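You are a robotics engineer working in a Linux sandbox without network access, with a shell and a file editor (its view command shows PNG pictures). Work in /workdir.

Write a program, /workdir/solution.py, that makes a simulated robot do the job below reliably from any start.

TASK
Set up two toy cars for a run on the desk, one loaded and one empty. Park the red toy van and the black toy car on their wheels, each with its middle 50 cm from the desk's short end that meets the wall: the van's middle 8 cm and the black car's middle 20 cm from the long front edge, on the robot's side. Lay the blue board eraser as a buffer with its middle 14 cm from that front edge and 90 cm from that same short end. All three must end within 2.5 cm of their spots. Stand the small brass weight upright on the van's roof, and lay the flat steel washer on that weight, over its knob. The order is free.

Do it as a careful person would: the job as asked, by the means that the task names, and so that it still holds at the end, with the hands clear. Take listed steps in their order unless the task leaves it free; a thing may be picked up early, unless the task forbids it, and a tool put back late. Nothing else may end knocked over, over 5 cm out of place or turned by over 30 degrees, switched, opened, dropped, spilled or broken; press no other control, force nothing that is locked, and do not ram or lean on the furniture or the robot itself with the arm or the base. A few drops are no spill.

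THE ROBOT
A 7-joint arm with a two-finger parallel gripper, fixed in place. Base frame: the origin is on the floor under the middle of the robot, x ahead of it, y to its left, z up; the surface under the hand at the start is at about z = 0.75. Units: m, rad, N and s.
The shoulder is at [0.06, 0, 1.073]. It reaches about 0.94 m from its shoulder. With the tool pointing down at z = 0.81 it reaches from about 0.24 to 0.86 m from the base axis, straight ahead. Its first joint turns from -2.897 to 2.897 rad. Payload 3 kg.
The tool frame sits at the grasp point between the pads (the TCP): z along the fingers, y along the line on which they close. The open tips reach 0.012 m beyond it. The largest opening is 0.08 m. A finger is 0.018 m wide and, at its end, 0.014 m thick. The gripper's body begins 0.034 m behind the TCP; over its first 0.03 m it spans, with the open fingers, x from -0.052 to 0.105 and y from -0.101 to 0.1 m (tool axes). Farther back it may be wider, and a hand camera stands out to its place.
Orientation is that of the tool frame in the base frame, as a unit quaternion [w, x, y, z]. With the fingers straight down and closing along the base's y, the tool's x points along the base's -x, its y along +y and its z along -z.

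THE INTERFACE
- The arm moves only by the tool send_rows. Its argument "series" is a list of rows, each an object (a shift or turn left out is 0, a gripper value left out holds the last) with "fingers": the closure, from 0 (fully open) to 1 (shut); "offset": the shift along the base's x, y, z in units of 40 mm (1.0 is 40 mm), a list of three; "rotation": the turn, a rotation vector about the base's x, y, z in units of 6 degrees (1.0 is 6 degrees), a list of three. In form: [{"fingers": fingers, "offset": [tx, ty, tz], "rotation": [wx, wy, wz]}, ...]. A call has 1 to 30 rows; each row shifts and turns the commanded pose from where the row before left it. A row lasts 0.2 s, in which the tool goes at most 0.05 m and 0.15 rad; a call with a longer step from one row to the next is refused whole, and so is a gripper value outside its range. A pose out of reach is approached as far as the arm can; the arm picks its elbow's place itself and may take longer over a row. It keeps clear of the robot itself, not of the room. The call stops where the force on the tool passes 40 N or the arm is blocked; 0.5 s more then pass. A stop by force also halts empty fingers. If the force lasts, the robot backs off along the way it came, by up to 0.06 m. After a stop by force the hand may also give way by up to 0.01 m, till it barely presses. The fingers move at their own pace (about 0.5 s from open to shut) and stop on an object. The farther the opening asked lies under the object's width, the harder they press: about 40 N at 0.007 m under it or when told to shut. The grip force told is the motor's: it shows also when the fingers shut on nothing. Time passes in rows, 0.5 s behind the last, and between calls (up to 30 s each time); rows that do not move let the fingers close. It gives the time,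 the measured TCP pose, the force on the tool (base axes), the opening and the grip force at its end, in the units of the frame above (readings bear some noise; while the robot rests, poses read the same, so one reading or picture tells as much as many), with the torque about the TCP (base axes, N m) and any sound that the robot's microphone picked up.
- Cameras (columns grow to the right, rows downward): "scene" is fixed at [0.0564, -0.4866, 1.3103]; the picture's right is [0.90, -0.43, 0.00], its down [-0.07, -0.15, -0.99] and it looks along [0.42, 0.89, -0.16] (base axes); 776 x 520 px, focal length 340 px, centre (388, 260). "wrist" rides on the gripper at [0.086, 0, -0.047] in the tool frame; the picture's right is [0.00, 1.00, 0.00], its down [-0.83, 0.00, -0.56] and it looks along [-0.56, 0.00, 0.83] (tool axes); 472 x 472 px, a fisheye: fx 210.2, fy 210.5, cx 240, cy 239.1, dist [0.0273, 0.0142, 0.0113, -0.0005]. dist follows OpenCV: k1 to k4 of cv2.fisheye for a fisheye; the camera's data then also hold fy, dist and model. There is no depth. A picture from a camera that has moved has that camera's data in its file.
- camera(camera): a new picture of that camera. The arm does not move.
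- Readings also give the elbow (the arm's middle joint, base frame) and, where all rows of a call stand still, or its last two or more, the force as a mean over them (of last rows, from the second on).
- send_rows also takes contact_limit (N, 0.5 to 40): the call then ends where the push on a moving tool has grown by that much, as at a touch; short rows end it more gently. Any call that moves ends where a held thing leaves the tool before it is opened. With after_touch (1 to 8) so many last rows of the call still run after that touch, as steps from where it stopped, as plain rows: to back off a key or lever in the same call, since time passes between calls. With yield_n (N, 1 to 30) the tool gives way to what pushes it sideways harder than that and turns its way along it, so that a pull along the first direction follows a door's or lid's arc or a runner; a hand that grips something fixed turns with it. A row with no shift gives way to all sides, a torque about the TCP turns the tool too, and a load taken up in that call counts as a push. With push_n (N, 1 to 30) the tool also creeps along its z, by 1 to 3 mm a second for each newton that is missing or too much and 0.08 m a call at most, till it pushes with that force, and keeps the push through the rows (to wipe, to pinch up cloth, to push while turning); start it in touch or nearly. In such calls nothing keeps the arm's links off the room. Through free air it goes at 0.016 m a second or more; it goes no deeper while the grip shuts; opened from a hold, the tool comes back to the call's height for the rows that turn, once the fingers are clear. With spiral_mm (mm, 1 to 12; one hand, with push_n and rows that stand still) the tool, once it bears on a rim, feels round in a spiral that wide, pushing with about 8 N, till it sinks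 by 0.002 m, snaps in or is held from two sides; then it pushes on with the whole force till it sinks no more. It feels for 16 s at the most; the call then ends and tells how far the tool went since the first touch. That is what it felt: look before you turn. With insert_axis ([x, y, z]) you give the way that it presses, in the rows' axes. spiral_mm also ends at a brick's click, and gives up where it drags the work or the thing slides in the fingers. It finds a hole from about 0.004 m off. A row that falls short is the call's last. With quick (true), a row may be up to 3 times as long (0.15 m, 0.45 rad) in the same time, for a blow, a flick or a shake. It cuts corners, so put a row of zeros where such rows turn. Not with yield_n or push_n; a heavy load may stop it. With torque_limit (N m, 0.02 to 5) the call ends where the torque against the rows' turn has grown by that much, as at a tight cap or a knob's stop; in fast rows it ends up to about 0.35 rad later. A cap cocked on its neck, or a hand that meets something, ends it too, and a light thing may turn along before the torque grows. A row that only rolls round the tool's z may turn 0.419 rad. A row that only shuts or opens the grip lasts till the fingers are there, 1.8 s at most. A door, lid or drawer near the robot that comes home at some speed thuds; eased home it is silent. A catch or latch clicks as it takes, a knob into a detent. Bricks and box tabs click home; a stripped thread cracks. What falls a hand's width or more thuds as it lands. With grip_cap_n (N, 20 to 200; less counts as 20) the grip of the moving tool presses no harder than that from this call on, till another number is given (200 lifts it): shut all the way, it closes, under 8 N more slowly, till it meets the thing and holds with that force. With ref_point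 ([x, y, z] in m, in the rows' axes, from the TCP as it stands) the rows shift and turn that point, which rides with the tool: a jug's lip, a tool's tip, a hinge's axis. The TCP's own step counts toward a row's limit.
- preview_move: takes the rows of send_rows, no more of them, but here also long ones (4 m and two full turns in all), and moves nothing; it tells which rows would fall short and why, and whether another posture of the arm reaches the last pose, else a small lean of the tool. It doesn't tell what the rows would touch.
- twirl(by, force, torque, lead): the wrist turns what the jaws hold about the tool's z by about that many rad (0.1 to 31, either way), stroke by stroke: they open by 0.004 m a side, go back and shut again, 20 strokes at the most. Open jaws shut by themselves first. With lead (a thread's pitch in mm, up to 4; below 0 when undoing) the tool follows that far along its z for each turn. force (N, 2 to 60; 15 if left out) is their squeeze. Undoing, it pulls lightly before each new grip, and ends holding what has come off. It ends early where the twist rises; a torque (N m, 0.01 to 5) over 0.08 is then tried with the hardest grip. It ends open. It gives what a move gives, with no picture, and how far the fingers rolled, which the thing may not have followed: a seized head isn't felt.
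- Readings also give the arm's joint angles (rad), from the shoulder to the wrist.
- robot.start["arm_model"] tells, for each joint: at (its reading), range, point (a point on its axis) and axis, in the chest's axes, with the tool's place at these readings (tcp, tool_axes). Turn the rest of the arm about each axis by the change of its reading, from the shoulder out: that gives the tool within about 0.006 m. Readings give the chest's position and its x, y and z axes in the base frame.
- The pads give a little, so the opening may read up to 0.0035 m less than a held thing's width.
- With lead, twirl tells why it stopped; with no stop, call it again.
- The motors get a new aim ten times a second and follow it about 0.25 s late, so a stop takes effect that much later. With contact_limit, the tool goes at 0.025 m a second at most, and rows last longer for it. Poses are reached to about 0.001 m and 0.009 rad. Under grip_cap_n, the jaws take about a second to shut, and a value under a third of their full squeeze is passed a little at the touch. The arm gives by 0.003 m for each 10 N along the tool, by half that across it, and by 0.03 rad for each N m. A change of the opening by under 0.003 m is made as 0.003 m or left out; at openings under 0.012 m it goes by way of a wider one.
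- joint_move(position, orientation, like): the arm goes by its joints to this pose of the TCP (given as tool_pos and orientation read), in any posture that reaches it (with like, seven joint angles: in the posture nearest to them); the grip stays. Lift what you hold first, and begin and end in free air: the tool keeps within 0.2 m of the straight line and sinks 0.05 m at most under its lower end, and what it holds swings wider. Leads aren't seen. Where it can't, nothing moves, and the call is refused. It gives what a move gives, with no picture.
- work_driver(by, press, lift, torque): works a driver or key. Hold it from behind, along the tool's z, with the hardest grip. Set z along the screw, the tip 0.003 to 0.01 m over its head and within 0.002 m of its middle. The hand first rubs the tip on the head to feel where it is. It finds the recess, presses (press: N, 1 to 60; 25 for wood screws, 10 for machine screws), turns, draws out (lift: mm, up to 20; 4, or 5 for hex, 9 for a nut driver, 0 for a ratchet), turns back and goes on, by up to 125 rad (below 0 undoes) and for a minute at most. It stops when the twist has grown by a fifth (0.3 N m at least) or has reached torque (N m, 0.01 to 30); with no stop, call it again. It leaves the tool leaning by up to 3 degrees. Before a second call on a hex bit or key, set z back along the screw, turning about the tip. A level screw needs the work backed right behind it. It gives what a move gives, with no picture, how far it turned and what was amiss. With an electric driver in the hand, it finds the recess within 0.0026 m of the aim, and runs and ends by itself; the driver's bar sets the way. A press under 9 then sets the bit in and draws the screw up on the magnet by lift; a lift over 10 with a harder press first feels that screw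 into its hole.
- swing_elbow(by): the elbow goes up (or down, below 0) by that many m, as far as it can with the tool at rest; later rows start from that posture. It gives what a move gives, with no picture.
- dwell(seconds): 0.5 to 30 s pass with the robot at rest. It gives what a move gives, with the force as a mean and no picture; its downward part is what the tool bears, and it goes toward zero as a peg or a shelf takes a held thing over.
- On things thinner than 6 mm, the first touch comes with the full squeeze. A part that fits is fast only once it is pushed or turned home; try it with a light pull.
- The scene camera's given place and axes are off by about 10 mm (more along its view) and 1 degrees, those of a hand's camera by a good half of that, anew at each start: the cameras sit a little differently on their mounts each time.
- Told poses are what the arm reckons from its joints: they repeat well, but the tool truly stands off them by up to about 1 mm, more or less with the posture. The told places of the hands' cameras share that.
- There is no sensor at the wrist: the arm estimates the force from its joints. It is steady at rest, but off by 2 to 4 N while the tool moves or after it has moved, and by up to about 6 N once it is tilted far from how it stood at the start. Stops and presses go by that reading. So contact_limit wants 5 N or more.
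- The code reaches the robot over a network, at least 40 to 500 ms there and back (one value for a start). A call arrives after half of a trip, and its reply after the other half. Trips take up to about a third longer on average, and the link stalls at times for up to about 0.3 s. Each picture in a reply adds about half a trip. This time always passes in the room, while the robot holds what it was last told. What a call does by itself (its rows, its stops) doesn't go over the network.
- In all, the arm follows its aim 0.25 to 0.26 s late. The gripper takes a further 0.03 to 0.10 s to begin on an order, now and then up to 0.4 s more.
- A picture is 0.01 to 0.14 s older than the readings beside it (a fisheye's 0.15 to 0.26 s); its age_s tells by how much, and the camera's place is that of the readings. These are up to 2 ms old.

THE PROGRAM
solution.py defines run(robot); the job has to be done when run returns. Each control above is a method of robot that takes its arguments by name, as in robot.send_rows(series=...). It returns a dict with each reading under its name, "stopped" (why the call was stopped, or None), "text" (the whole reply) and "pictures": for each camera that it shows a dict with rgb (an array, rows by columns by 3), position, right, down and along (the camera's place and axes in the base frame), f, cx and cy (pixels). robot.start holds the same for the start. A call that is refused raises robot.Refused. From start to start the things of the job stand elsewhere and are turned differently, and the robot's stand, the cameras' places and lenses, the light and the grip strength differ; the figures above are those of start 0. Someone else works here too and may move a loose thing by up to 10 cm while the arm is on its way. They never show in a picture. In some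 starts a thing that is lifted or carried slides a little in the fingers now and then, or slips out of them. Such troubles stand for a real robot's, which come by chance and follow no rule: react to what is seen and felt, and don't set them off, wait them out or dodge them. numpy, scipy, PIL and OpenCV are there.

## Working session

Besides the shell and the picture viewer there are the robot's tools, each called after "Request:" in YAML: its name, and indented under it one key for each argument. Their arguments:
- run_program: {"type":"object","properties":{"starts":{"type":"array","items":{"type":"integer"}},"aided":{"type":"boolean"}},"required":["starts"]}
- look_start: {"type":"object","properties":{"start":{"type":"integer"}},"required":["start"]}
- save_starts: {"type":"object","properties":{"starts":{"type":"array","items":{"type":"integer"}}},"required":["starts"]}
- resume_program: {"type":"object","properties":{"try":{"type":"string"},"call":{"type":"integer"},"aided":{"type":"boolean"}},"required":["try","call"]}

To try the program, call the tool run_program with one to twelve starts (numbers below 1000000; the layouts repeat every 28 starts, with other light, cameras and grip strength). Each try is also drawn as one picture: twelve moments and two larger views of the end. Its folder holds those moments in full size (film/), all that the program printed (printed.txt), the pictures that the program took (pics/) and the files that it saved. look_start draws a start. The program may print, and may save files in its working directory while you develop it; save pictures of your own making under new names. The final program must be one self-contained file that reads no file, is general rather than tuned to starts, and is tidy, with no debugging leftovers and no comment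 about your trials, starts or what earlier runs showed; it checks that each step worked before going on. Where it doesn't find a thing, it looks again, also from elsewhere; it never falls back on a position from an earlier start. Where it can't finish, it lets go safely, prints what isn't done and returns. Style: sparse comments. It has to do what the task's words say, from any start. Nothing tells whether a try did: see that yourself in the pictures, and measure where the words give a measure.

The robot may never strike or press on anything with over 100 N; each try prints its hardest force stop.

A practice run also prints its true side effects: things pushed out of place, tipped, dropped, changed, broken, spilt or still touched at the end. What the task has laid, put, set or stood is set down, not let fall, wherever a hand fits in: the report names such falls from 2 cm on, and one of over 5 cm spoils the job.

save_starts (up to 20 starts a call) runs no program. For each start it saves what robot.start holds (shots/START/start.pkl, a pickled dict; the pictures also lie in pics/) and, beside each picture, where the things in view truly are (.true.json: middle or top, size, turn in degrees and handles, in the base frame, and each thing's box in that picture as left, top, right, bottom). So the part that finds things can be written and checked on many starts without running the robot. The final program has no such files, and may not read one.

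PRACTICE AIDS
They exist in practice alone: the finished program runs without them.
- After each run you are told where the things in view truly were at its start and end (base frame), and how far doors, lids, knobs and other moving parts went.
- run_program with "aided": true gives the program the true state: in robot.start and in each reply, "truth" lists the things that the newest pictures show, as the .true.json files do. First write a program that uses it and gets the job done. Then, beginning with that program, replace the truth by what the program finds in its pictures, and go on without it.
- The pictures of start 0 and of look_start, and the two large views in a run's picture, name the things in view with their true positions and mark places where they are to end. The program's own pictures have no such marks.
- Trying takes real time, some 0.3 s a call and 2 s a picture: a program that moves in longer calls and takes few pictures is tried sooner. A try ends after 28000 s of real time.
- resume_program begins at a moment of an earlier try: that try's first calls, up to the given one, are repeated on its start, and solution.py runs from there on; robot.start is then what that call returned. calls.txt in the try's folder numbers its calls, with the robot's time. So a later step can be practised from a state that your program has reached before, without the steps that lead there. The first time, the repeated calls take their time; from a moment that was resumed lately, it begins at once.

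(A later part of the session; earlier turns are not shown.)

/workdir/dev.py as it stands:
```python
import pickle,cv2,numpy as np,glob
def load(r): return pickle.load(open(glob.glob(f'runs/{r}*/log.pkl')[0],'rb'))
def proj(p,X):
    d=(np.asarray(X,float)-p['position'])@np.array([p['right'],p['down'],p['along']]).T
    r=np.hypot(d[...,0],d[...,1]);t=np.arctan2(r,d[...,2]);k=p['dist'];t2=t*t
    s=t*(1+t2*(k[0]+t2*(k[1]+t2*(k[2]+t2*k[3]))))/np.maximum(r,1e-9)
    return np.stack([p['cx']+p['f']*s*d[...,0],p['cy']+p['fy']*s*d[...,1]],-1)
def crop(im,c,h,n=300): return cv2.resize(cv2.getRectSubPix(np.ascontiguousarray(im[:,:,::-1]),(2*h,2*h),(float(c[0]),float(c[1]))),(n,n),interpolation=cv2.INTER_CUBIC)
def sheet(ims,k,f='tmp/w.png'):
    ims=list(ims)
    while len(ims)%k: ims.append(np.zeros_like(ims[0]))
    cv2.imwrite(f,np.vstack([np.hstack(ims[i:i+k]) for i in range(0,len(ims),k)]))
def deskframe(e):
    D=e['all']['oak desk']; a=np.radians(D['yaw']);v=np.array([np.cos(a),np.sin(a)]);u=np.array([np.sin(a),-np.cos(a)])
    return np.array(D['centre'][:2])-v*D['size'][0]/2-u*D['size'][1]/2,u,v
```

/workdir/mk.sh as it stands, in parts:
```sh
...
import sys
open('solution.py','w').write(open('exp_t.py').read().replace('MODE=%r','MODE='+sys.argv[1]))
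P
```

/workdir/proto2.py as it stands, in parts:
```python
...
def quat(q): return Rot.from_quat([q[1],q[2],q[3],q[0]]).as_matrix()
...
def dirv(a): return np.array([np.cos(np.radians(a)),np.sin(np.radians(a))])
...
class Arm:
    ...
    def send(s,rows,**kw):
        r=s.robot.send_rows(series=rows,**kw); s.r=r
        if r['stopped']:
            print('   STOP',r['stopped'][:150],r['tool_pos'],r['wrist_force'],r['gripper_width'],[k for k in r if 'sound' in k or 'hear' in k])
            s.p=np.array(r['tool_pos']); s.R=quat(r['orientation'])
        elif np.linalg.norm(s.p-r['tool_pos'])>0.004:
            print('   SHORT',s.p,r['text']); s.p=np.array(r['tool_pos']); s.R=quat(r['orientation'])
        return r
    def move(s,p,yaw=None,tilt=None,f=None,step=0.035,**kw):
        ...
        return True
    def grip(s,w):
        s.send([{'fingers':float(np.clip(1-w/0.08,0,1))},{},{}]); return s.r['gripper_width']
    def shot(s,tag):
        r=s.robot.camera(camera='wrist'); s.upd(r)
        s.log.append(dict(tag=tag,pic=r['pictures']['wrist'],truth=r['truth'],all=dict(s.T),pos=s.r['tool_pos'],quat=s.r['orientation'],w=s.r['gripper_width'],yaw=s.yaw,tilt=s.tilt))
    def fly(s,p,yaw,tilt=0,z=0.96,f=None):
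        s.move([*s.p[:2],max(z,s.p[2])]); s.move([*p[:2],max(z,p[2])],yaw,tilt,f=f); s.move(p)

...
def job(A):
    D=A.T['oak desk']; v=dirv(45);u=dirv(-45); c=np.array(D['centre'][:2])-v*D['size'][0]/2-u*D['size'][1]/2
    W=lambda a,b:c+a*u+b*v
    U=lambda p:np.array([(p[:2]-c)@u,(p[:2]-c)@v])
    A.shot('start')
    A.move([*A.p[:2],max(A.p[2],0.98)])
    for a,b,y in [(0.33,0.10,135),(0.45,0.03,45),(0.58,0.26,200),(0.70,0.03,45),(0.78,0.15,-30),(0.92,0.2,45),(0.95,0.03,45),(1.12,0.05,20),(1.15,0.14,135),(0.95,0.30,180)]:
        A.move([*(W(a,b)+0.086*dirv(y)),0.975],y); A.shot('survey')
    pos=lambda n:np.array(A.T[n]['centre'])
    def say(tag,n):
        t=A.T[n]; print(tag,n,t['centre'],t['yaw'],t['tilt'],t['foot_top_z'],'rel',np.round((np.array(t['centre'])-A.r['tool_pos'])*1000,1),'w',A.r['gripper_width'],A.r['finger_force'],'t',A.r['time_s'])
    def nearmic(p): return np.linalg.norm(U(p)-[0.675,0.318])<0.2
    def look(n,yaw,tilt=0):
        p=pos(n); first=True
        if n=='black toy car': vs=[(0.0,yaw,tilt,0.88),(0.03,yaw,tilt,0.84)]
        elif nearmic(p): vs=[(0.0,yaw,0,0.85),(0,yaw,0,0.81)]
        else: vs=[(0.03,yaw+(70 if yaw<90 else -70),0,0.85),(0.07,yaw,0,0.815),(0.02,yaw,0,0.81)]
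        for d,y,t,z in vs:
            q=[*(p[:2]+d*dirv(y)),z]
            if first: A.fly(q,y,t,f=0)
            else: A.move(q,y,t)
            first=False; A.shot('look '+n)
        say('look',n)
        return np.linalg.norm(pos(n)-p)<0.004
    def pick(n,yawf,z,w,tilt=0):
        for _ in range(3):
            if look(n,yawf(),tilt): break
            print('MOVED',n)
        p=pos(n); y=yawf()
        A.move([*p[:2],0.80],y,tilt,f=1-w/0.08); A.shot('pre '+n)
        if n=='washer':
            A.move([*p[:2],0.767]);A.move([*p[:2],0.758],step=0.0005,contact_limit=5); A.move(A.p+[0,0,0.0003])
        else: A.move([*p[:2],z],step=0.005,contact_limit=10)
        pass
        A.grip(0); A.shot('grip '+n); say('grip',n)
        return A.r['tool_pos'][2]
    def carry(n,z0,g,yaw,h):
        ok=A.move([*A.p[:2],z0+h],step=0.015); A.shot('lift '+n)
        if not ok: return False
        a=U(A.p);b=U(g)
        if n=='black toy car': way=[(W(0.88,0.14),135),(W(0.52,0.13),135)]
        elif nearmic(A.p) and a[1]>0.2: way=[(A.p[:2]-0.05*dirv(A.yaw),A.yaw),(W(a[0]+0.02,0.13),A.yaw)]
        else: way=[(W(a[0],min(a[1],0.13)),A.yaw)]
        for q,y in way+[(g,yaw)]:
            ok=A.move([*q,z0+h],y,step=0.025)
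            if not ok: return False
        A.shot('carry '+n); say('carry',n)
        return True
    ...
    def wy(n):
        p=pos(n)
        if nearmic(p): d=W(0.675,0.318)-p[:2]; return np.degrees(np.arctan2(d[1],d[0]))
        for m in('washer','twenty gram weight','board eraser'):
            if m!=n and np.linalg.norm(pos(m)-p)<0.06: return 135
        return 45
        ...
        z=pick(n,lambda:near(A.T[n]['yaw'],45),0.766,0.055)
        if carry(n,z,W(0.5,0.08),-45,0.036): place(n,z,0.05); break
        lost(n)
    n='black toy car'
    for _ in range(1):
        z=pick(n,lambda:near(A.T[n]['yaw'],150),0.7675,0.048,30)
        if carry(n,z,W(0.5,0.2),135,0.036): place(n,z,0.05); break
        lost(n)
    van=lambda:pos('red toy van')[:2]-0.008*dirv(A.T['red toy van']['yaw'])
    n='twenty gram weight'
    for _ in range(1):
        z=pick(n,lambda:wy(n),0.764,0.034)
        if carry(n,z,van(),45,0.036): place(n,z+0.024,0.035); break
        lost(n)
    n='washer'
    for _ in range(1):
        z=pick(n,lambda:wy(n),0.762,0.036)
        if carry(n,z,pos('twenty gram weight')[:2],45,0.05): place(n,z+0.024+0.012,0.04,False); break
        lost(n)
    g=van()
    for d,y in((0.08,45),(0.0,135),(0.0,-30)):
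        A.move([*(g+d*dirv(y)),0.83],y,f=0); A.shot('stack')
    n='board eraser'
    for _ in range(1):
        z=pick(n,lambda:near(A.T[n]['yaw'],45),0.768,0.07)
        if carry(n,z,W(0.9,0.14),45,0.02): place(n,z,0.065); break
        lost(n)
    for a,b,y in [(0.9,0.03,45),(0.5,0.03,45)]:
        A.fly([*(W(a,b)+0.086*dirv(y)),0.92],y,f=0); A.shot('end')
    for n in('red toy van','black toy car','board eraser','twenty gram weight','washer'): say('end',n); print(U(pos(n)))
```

View /workdir/tmp/w.png

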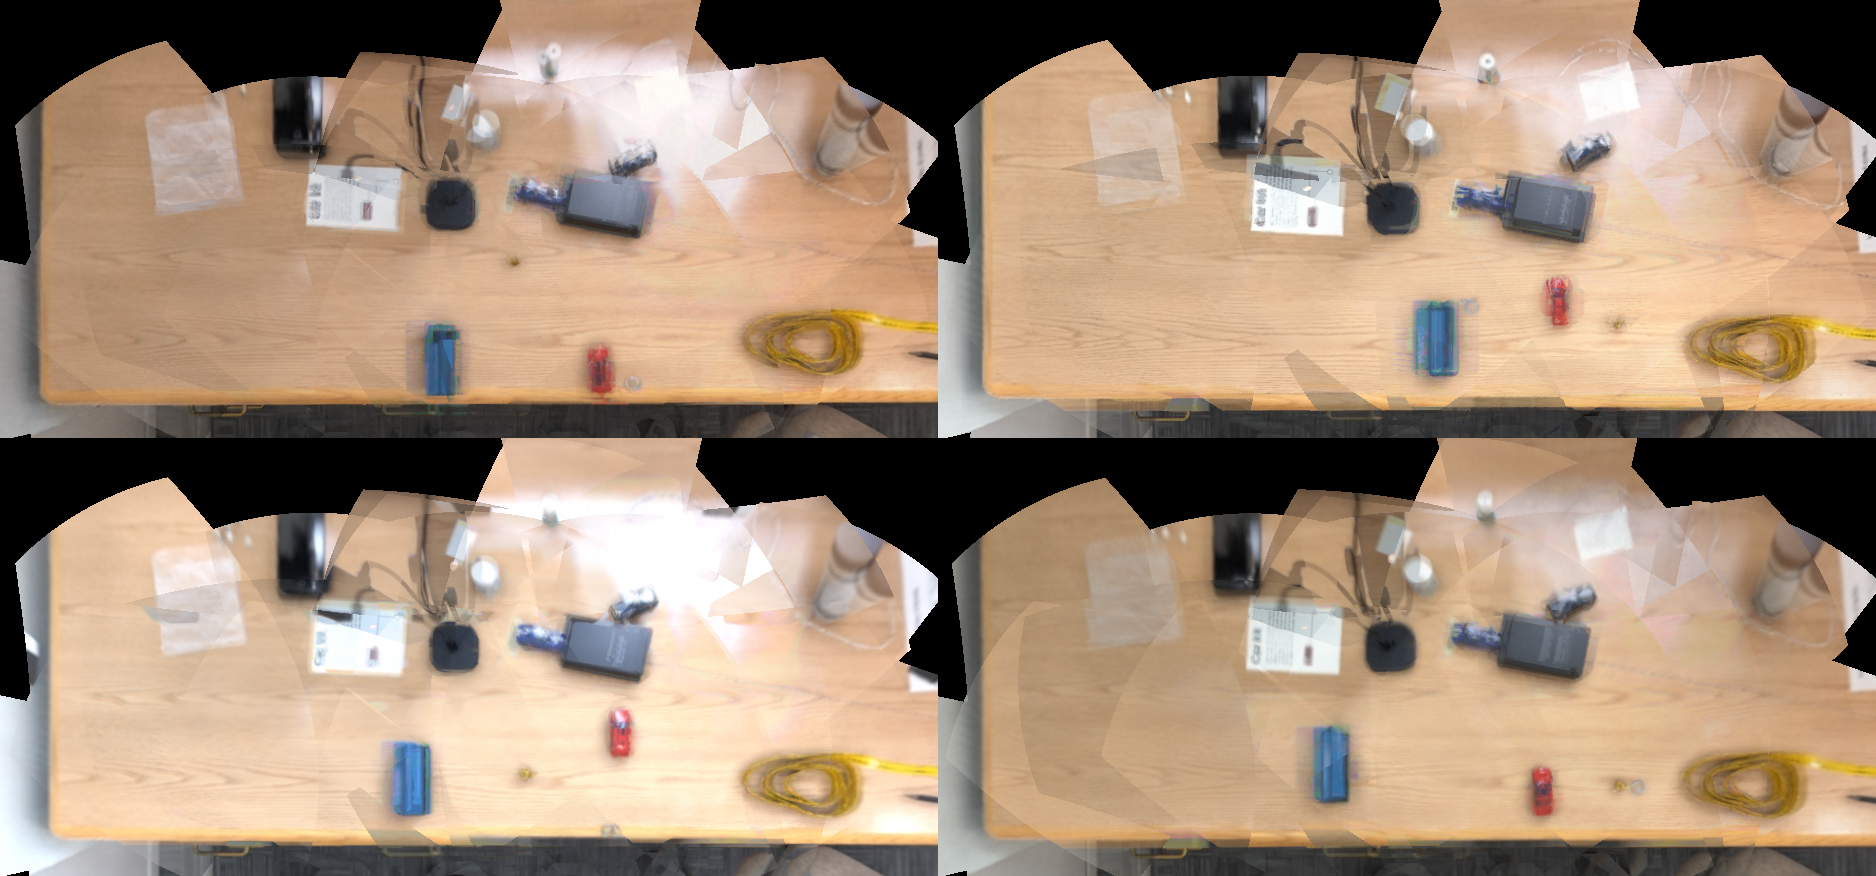

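```bash
cd /workdir; mkdir -p src; cat > src/a_view.py <<'E'
import itertools

import cv2
import numpy as np
from scipy import ndimage
from scipy.optimize import least_squares, minimize
from scipy.sparse import csr_matrix
from scipy.sparse.csgraph import dijkstra
from scipy.spatial.transform import Rotation

TOP = 0.75
TIP = 0.012
LENS = np.array([0.086, 0.0, -0.047])


def heading(deg):
    return np.array([np.cos(np.radians(deg)), np.sin(np.radians(deg))])


def bearing(vec):
    return float(np.degrees(np.arctan2(vec[1], vec[0])))


def wrap(deg, about=0.0, period=360.0):
    return (deg - about + period / 2) % period - period / 2 + about


def spin(deg):
    return Rotation.from_euler("z", deg, degrees=True).as_matrix()


def attitude(yaw, tilt=0.0):
    """Tool axes: the camera looks toward `yaw`, and `tilt` leans the hand that way."""
    return Rotation.from_euler("ZY", [yaw, tilt], degrees=True).as_matrix() @ np.diag([-1.0, 1.0, -1.0])


def from_quaternion(q):
    return Rotation.from_quat([q[1], q[2], q[3], q[0]]).as_matrix()


def corners(xs, ys, zs):
    return np.array(list(itertools.product(xs, ys, zs)), float)


def lifted(xy, z):
    xy = np.asarray(xy, float)
    return np.concatenate([xy, np.broadcast_to(z, xy.shape[:-1])[..., None]], -1)


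def blur(image, sigma):
    return cv2.GaussianBlur(image, (0, 0), sigma)


def ramp(x, zero, one):
    return np.clip((x - zero) / (one - zero), 0, 1)


def grid(centre, half_x, half_y, step, yaw=0.0):
    """Points of a level raster; columns run along `yaw`."""
    nx, ny = round(half_x / step), round(half_y / step)
    a, b = np.meshgrid(np.arange(-nx, nx + 1) * step, np.arange(-ny, ny + 1) * step)
    return np.asarray(centre[:2]) + a[..., None] * heading(yaw) + b[..., None] * heading(yaw + 90)


class View:
    """A wrist picture. `mount` is the shared correction of the camera's place and turn."""

    def __init__(self, picture, reading, mount):
        self.rgb = blur(picture["rgb"].astype(np.float32), 0.6)
        self.focal = np.array([picture["f"], picture["fy"]])
        self.centre = np.array([picture["cx"], picture["cy"]])
        self.dist = np.asarray(picture["dist"], float)
        axes = np.array([picture["right"], picture["down"], picture["along"]]).T
        self.told_axes = Rotation.from_matrix(axes).as_matrix()
        self.told_place = np.asarray(picture["position"], float)
        self.mount = mount
        self.tcp = np.array(reading["tool_pos"])
        self.tool = from_quaternion(reading["orientation"])
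        self.clear = self.find_clear(reading["gripper_width"])
        self.classify()

    def pose(self, mount=None):
        mount = self.mount if mount is None else mount
        return (self.told_place + self.told_axes @ mount[:3],
                self.told_axes @ Rotation.from_rotvec(mount[3:]).as_matrix())

    def distort(self, angle):
        return angle * (1 + angle ** 2 * np.polyval(self.dist[::-1], angle ** 2))

    def project(self, points):
        place, axes = self.pose()
        d = (points - place) @ axes
        r = np.maximum(np.hypot(d[..., 0], d[..., 1]), 1e-9)
        scale = self.distort(np.arctan2(r, d[..., 2])) / r
        return (self.centre + self.focal * d[..., :2] * scale[..., None]).astype(np.float32)

    def rays(self, pixels):
        d = (pixels - self.centre) / self.focal
        r = np.maximum(np.linalg.norm(d, axis=-1), 1e-9)
        angles = np.linspace(0, 1.6, 800)
        angle = np.interp(r, self.distort(angles), angles)
        return lifted(d * (np.sin(angle) / r)[..., None], np.cos(angle))

    def land(self, rays, z=TOP, mount=None):
        place, axes = self.pose(mount)
        d = rays @ axes.T
        return place[:2] + d[..., :2] * ((z - place[2]) / np.minimum(d[..., 2], -1e-3))[..., None]

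    def sample(self, image, points):
        px = self.project(points)
        return cv2.remap(image, px[..., 0], px[..., 1], cv2.INTER_LINEAR)

    def find_clear(self, opening):
        """1 where the picture shows the room, 0 on the hand and outside the lens's circle."""
        rows, cols = self.rgb.shape[:2]
        mask = np.zeros((rows, cols), np.uint8)
        cv2.circle(mask, tuple(int(c) for c in self.centre), int(1.12 * self.focal[0]), 1, -1)
        mask[:3] = mask[:, :3] = mask[:, -3:] = 0
        pad = 0.002 if self.mount.any() else 0.009
        for side in (-1, 1):
            inner = opening / 2 - pad
            finger = np.vstack([
                corners([-0.009 - pad, 0.009 + pad], side * (inner + np.array([0, 0.015 + 2 * pad])), [TIP + pad, -0.008]),
                corners([-0.011 - pad, 0.011 + pad], side * (inner + np.array([0, 0.030 + 2 * pad])), [-0.022, -0.036])])
            outline = cv2.convexHull(self.project(self.tcp + finger @ self.tool.T))
            cv2.fillConvexPoly(mask, outline.astype(np.int32), 0)
        edge = corners([0.022], np.linspace(-0.11, 0.11, 23), [-0.034 + pad])
        line = self.project(self.tcp + edge @ self.tool.T)
        cv2.fillPoly(mask, [np.vstack([line, [cols, line[-1, 1]], [cols, rows], [0, rows], [0, line[0, 1]]]).astype(np.int32)], 0)
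        return mask.astype(np.float32)

    def classify(self):
        """Colours are taken relative to the desk's wood, which evens out light and colour cast."""
        log = np.log(self.rgb + 8)
        red, blue = log[..., 0] - log[..., 1], log[..., 1] - log[..., 2]
        usable = (self.clear > 0) & (self.rgb.max(-1) < 250) & (self.rgb[..., 0] > 90)
        woody = usable & (red > 0.08) & (red < 0.42) & (blue > 0.08) & (blue < 0.45)
        wood = np.median(log[woody], 0) if woody.sum() > 500 else np.log([208.0, 170.0, 136.0])
        self.log = log
        self.light = log[..., 1] - wood[1]
        self.red = red - (wood[0] - wood[1])
        self.yellow = blue - (wood[1] - wood[2])
        self.plain = (ramp(np.abs(self.red - 0.0), 0.3, 0.2) * ramp(np.abs(self.yellow), 0.4, 0.3)
                      * ramp(self.light, -0.7, -0.5)).astype(np.float32)


def grain(view, points, step):
    """The fine pattern of the desk's top in a raster, and where it can be trusted."""
    ok = view.sample(view.clear * view.plain, lifted(points, TOP)) > 0.9
    place = view.pose()[0]
    ok &= np.linalg.norm(points - place[:2], axis=-1) < 1.3 * (place[2] - TOP)
    ok = cv2.erode(ok.astype(np.uint8), np.ones((7, 7), np.uint8)) > 0
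    grey = view.sample(view.log.mean(-1), lifted(points, TOP))
    fine = blur(grey, 0.0008 / step) - blur(grey, 0.0035 / step)
    return fine / np.sqrt(blur(fine * fine, 0.012 / step) + 1e-5), ok


def match_patches(a, b, size, search):
    """Pixel pairs that show the same wood, each with the sharpness of its match."""
    (fine_a, ok_a), (fine_b, ok_b) = a, b
    whole = cv2.erode((ok_a & ok_b).astype(np.uint8), np.ones((2 * size + 1,) * 2, np.uint8))
    far = size + search
    found = []
    for r, c in np.argwhere(whole[far:-far:size, far:-far:size]) * size + far:
        score = cv2.matchTemplate(fine_b[r - far:r + far + 1, c - far:c + far + 1],
                                  fine_a[r - size:r + size + 1, c - size:c + size + 1], cv2.TM_CCOEFF_NORMED)
        _, best, _, (i, j) = cv2.minMaxLoc(score)
        if best < 0.4 or min(i, j) == 0 or max(i, j) == 2 * search:
            continue
        s = score[j - 1:j + 2, i - 1:i + 2]
        cross = (s[0, 2] + s[2, 0] - s[0, 0] - s[2, 2]) / 4
        curve = np.array([[2 * s[1, 1] - s[1, 0] - s[1, 2], cross], [cross, 2 * s[1, 1] - s[0, 1] - s[2, 1]]])
        values, vectors = np.linalg.eigh(curve)
        if values[0] > 1e-4:
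            shift = np.linalg.solve(curve, [(s[1, 2] - s[1, 0]) / 2, (s[2, 1] - s[0, 1]) / 2])
            weight = vectors * np.sqrt(values / values[1]) @ vectors.T * best
            found.append(([c, r], [c + i - search, r + j - search] + np.clip(shift, -1, 1), weight))
    return found


def calibrate(views, points, step, on_top):
    """Find how the camera sits on its mount from the wood seen with the hand turned different ways."""
    mount = views[0].mount
    spread = np.array([0.006] * 3 + [0.012] * 3)
    origin, along, across = points[0, 0], points[0, 1] - points[0, 0], points[1, 0] - points[0, 0]
    for size, search, scale in ((24, 26, 0.003), (18, 8, 0.001), (14, 3, 0.0004), (14, 3, 0.0003)):
        rasters = [(fine, ok & on_top) for fine, ok in (grain(v, points, step) for v in views)]
        pairs = []
        for i, j in itertools.combinations(range(len(views)), 2):
            found = match_patches(rasters[i], rasters[j], size, search)
            if found:
                at_i, at_j, weight = (np.array(x) for x in zip(*found))
                rays = [views[k].rays(views[k].project(lifted(origin + at[:, :1] * along + at[:, 1:] * across, TOP)))
                        for k, at in ((i, at_i), (j, at_j))]
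                pairs.append((views[i], views[j], *rays, weight @ np.array([along, across]) / step))

        def misfit(m):
            gaps = [np.einsum("nij,nj->ni", w, a.land(ra, TOP, m) - b.land(rb, TOP, m)).ravel()
                    for a, b, ra, rb, w in pairs]
            return np.concatenate(gaps + [m / spread * scale])

        fit = least_squares(misfit, mount, loss="cauchy", f_scale=scale, x_scale=spread)
        mount[:] = fit.x
    return len(fit.fun) // 2, float(np.median(np.abs(fit.fun)))
E
cat >> dev.py <<'E'
def src(*names):
    g={}
    exec(''.join(open(f).read()+'\n\n' for f in sorted(glob.glob('src/*.py'))),g); return g
def mkview(S,e,m): return S['View'](e['pic'],dict(tool_pos=e['pos'],orientation=e['quat'],gripper_width=e['w']),m)
E
cat > t_cal.py <<'E'
from dev import *
import time
S=src(); np.set_printoptions(suppress=True,precision=2,linewidth=200)
for r in ['005','008_start1','008_start2','008_start6','008_start8']:
  L=load(r); c,u,v=deskframe(L[0])
  P=S['grid'](c+0.7*u+0.2*v,0.65,0.22,0.001,-45); on=((P-c)@v>0.03)
  for tags in (['survey'],['survey','look red toy van','look twenty gram weight'],['look red toy van','look twenty gram weight','look washer']):
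    m=np.zeros(6); V=[mkview(S,e,m) for e in L[:38] if e['tag'] in tags]
    t=time.time(); n,res=S['calibrate'](V,P,0.001,on)
    print(r,len(V),n,round(res*1000,3),m[:3]*1000,np.degrees(m[3:]),round(time.time()-t,1))
    if len(tags)==2: pickle.dump(m,open(f'tmp/mount_{r}.pkl','wb'))
E
python3 t_cal.py
```

```text
005 10 5163 0.204 [-1.93  1.56 -1.8 ] [ 0.36 -0.21  0.02] 8.9
005 13 6458 0.197 [-2.68  2.14 -1.65] [ 0.46 -0.09  0.04] 10.9
005 3 168 0.042 [-2.84  1.25 -0.23] [ 0.3  -0.01 -0.33] 1.2
008_start1 10 8539 0.141 [-1.96 -0.78 -0.43] [ 0.2  -0.41 -0.15] 9.9
008_start1 15 11442 0.126 [-2.25 -0.72 -0.19] [ 0.22 -0.36 -0.14] 14.1
008_start1 5 236 0.067 [-2.88  0.43  0.18] [ 0.58 -0.24 -0.22] 1.9
008_start2 10 7572 0.171 [7.42 4.22 6.35] [-0.13  0.01  0.12] 9.0
008_start2 16 11735 0.157 [6.87 4.65 6.86] [-0.04  0.1   0.14] 14.3
008_start2 6 679 0.073 [6.6  4.63 7.6 ] [0.02 0.17 0.14] 2.6
008_start6 10 8328 0.142 [-4.12  6.01 -2.34] [-0.13  0.4  -0.15] 10.3
008_start6 16 13064 0.126 [-4.36  6.09 -2.37] [-0.12  0.44 -0.14] 16.0
008_start6 6 670 0.07 [-4.32  6.43 -2.32] [-0.    0.4  -0.19] 2.5
008_start8 10 8768 0.186 [1.34 3.33 3.58] [-0.32 -0.11  0.37] 9.7
008_start8 16 12440 0.166 [1.3  3.45 3.62] [-0.3  -0.1   0.37] 14.5
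008_start8 6 595 0.087 [0.09 4.52 3.39] [0.09 0.31 0.4 ] 2.3
```

```bash
cd /workdir; python3 - <<'E'
s=open('proto2.py').read()
s=s.replace("[(0.33,0.10,135),(0.45,0.03,45),(0.58,0.26,200),(0.70,0.03,45),(0.78,0.15,-30),(0.92,0.2,45),(0.95,0.03,45),(1.12,0.05,20),(1.15,0.14,135),(0.95,0.30,180)]:",
 "[(0.30,0.08,135),(0.30,0.22,45),(0.47,0.03,45),(0.55,0.30,195),(0.70,0.03,45),(0.72,0.20,-30),(0.92,0.22,45),(0.95,0.03,45),(1.12,0.03,25),(1.20,0.15,135),(1.0,0.36,180),(0.82,0.38,215)]:")
s=s.replace("0.975],y); A.shot('survey')","0.975],y); A.elbow(); A.shot('survey')")
s=s.replace("    def grip(s,w):","""    def elbow(s):
        if abs(s.r['joint angles'][2])>0.3:
            a=s.r; s.r=s.robot.swing_elbow(by=0.3); print('   ELBOW',a['joint angles'],a['elbow'],s.r['joint angles'],s.r['elbow'],np.round(np.array(s.r['tool_pos'])-a['tool_pos'],4),s.r['stopped'],s.r['time_s']-a['time_s'])
    def grip(s,w):""")
s=s.replace("yaw,tilt,f=f); s.move(p)","yaw,tilt,f=f); s.elbow(); s.move(p)")
s=s.replace("(0.07,yaw,0,0.815),(0.02,yaw,0,0.81)]","(0.075,yaw,0,0.81),(0.0,yaw,0,0.80)]")
s=s.replace("vs=[(0.0,yaw,tilt,0.88),(0.03,yaw,tilt,0.84)]","vs=[(0.05,yaw,tilt,0.86),(0.0,yaw,tilt,0.82)]")
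s=s.replace("A.move([*p[:2],0.80],y,tilt,f=1-w/0.08); A.shot('pre '+n)","A.move([*p[:2],0.80],y,tilt,f=1-w/0.08)")
s=s.replace("A.move([*p[:2],0.767]);A.move","A.move([*p[:2],0.767],step=0.005,contact_limit=8);A.move")
s=s.replace("if m!=n and np.linalg.norm(pos(m)-p)<0.06: return 135","if m!=n and np.linalg.norm(pos(m)-p)<0.08: return 135")
s=s.replace("van=lambda:pos('red toy van')[:2]-0.008*dirv","OFF=[0.002,0.012,0.016,0.020,0.005,0.024][int(A.robot.start['tool_pos'][0]*1e4)%6]; print('OFF',OFF)\n    van=lambda:pos('red toy van')[:2]-OFF*dirv")
s=s.replace("""    n='washer'
""","""    g=van()
    for d,y,z in((0.0,45,0.825),(0.075,45,0.845),(0.03,135,0.84)):
        A.move([*(g+d*dirv(y)),z],y); A.shot('loaded')
    t=A.T['red toy van'];q=pos('twenty gram weight')-pos('red toy van'); print('ROOF',OFF,q[:2]@dirv(t['yaw']),q[:2]@dirv(t['yaw']+90),A.T['twenty gram weight'])
    n='washer'
""")
s=s.replace("A.move([*(g+d*dirv(y)),0.83],y,f=0)","A.move([*(g+d*dirv(y)),0.84],y,f=0)")
s=s.replace("s.p=np.array(r['tool_pos']); s.R=quat(r['orientation'])\n        return r","s.p=np.array(r['tool_pos'])\n        return r")
s=s.replace("A.shot('lift '+n)","pass")
open('proto3.py','w').write(s); open('solution.py','w').write(s)
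E
grep -n "SHORT" proto3.py
```

```text
22:            print('   SHORT',s.p,r['text']); s.p=np.array(r['tool_pos'])
```

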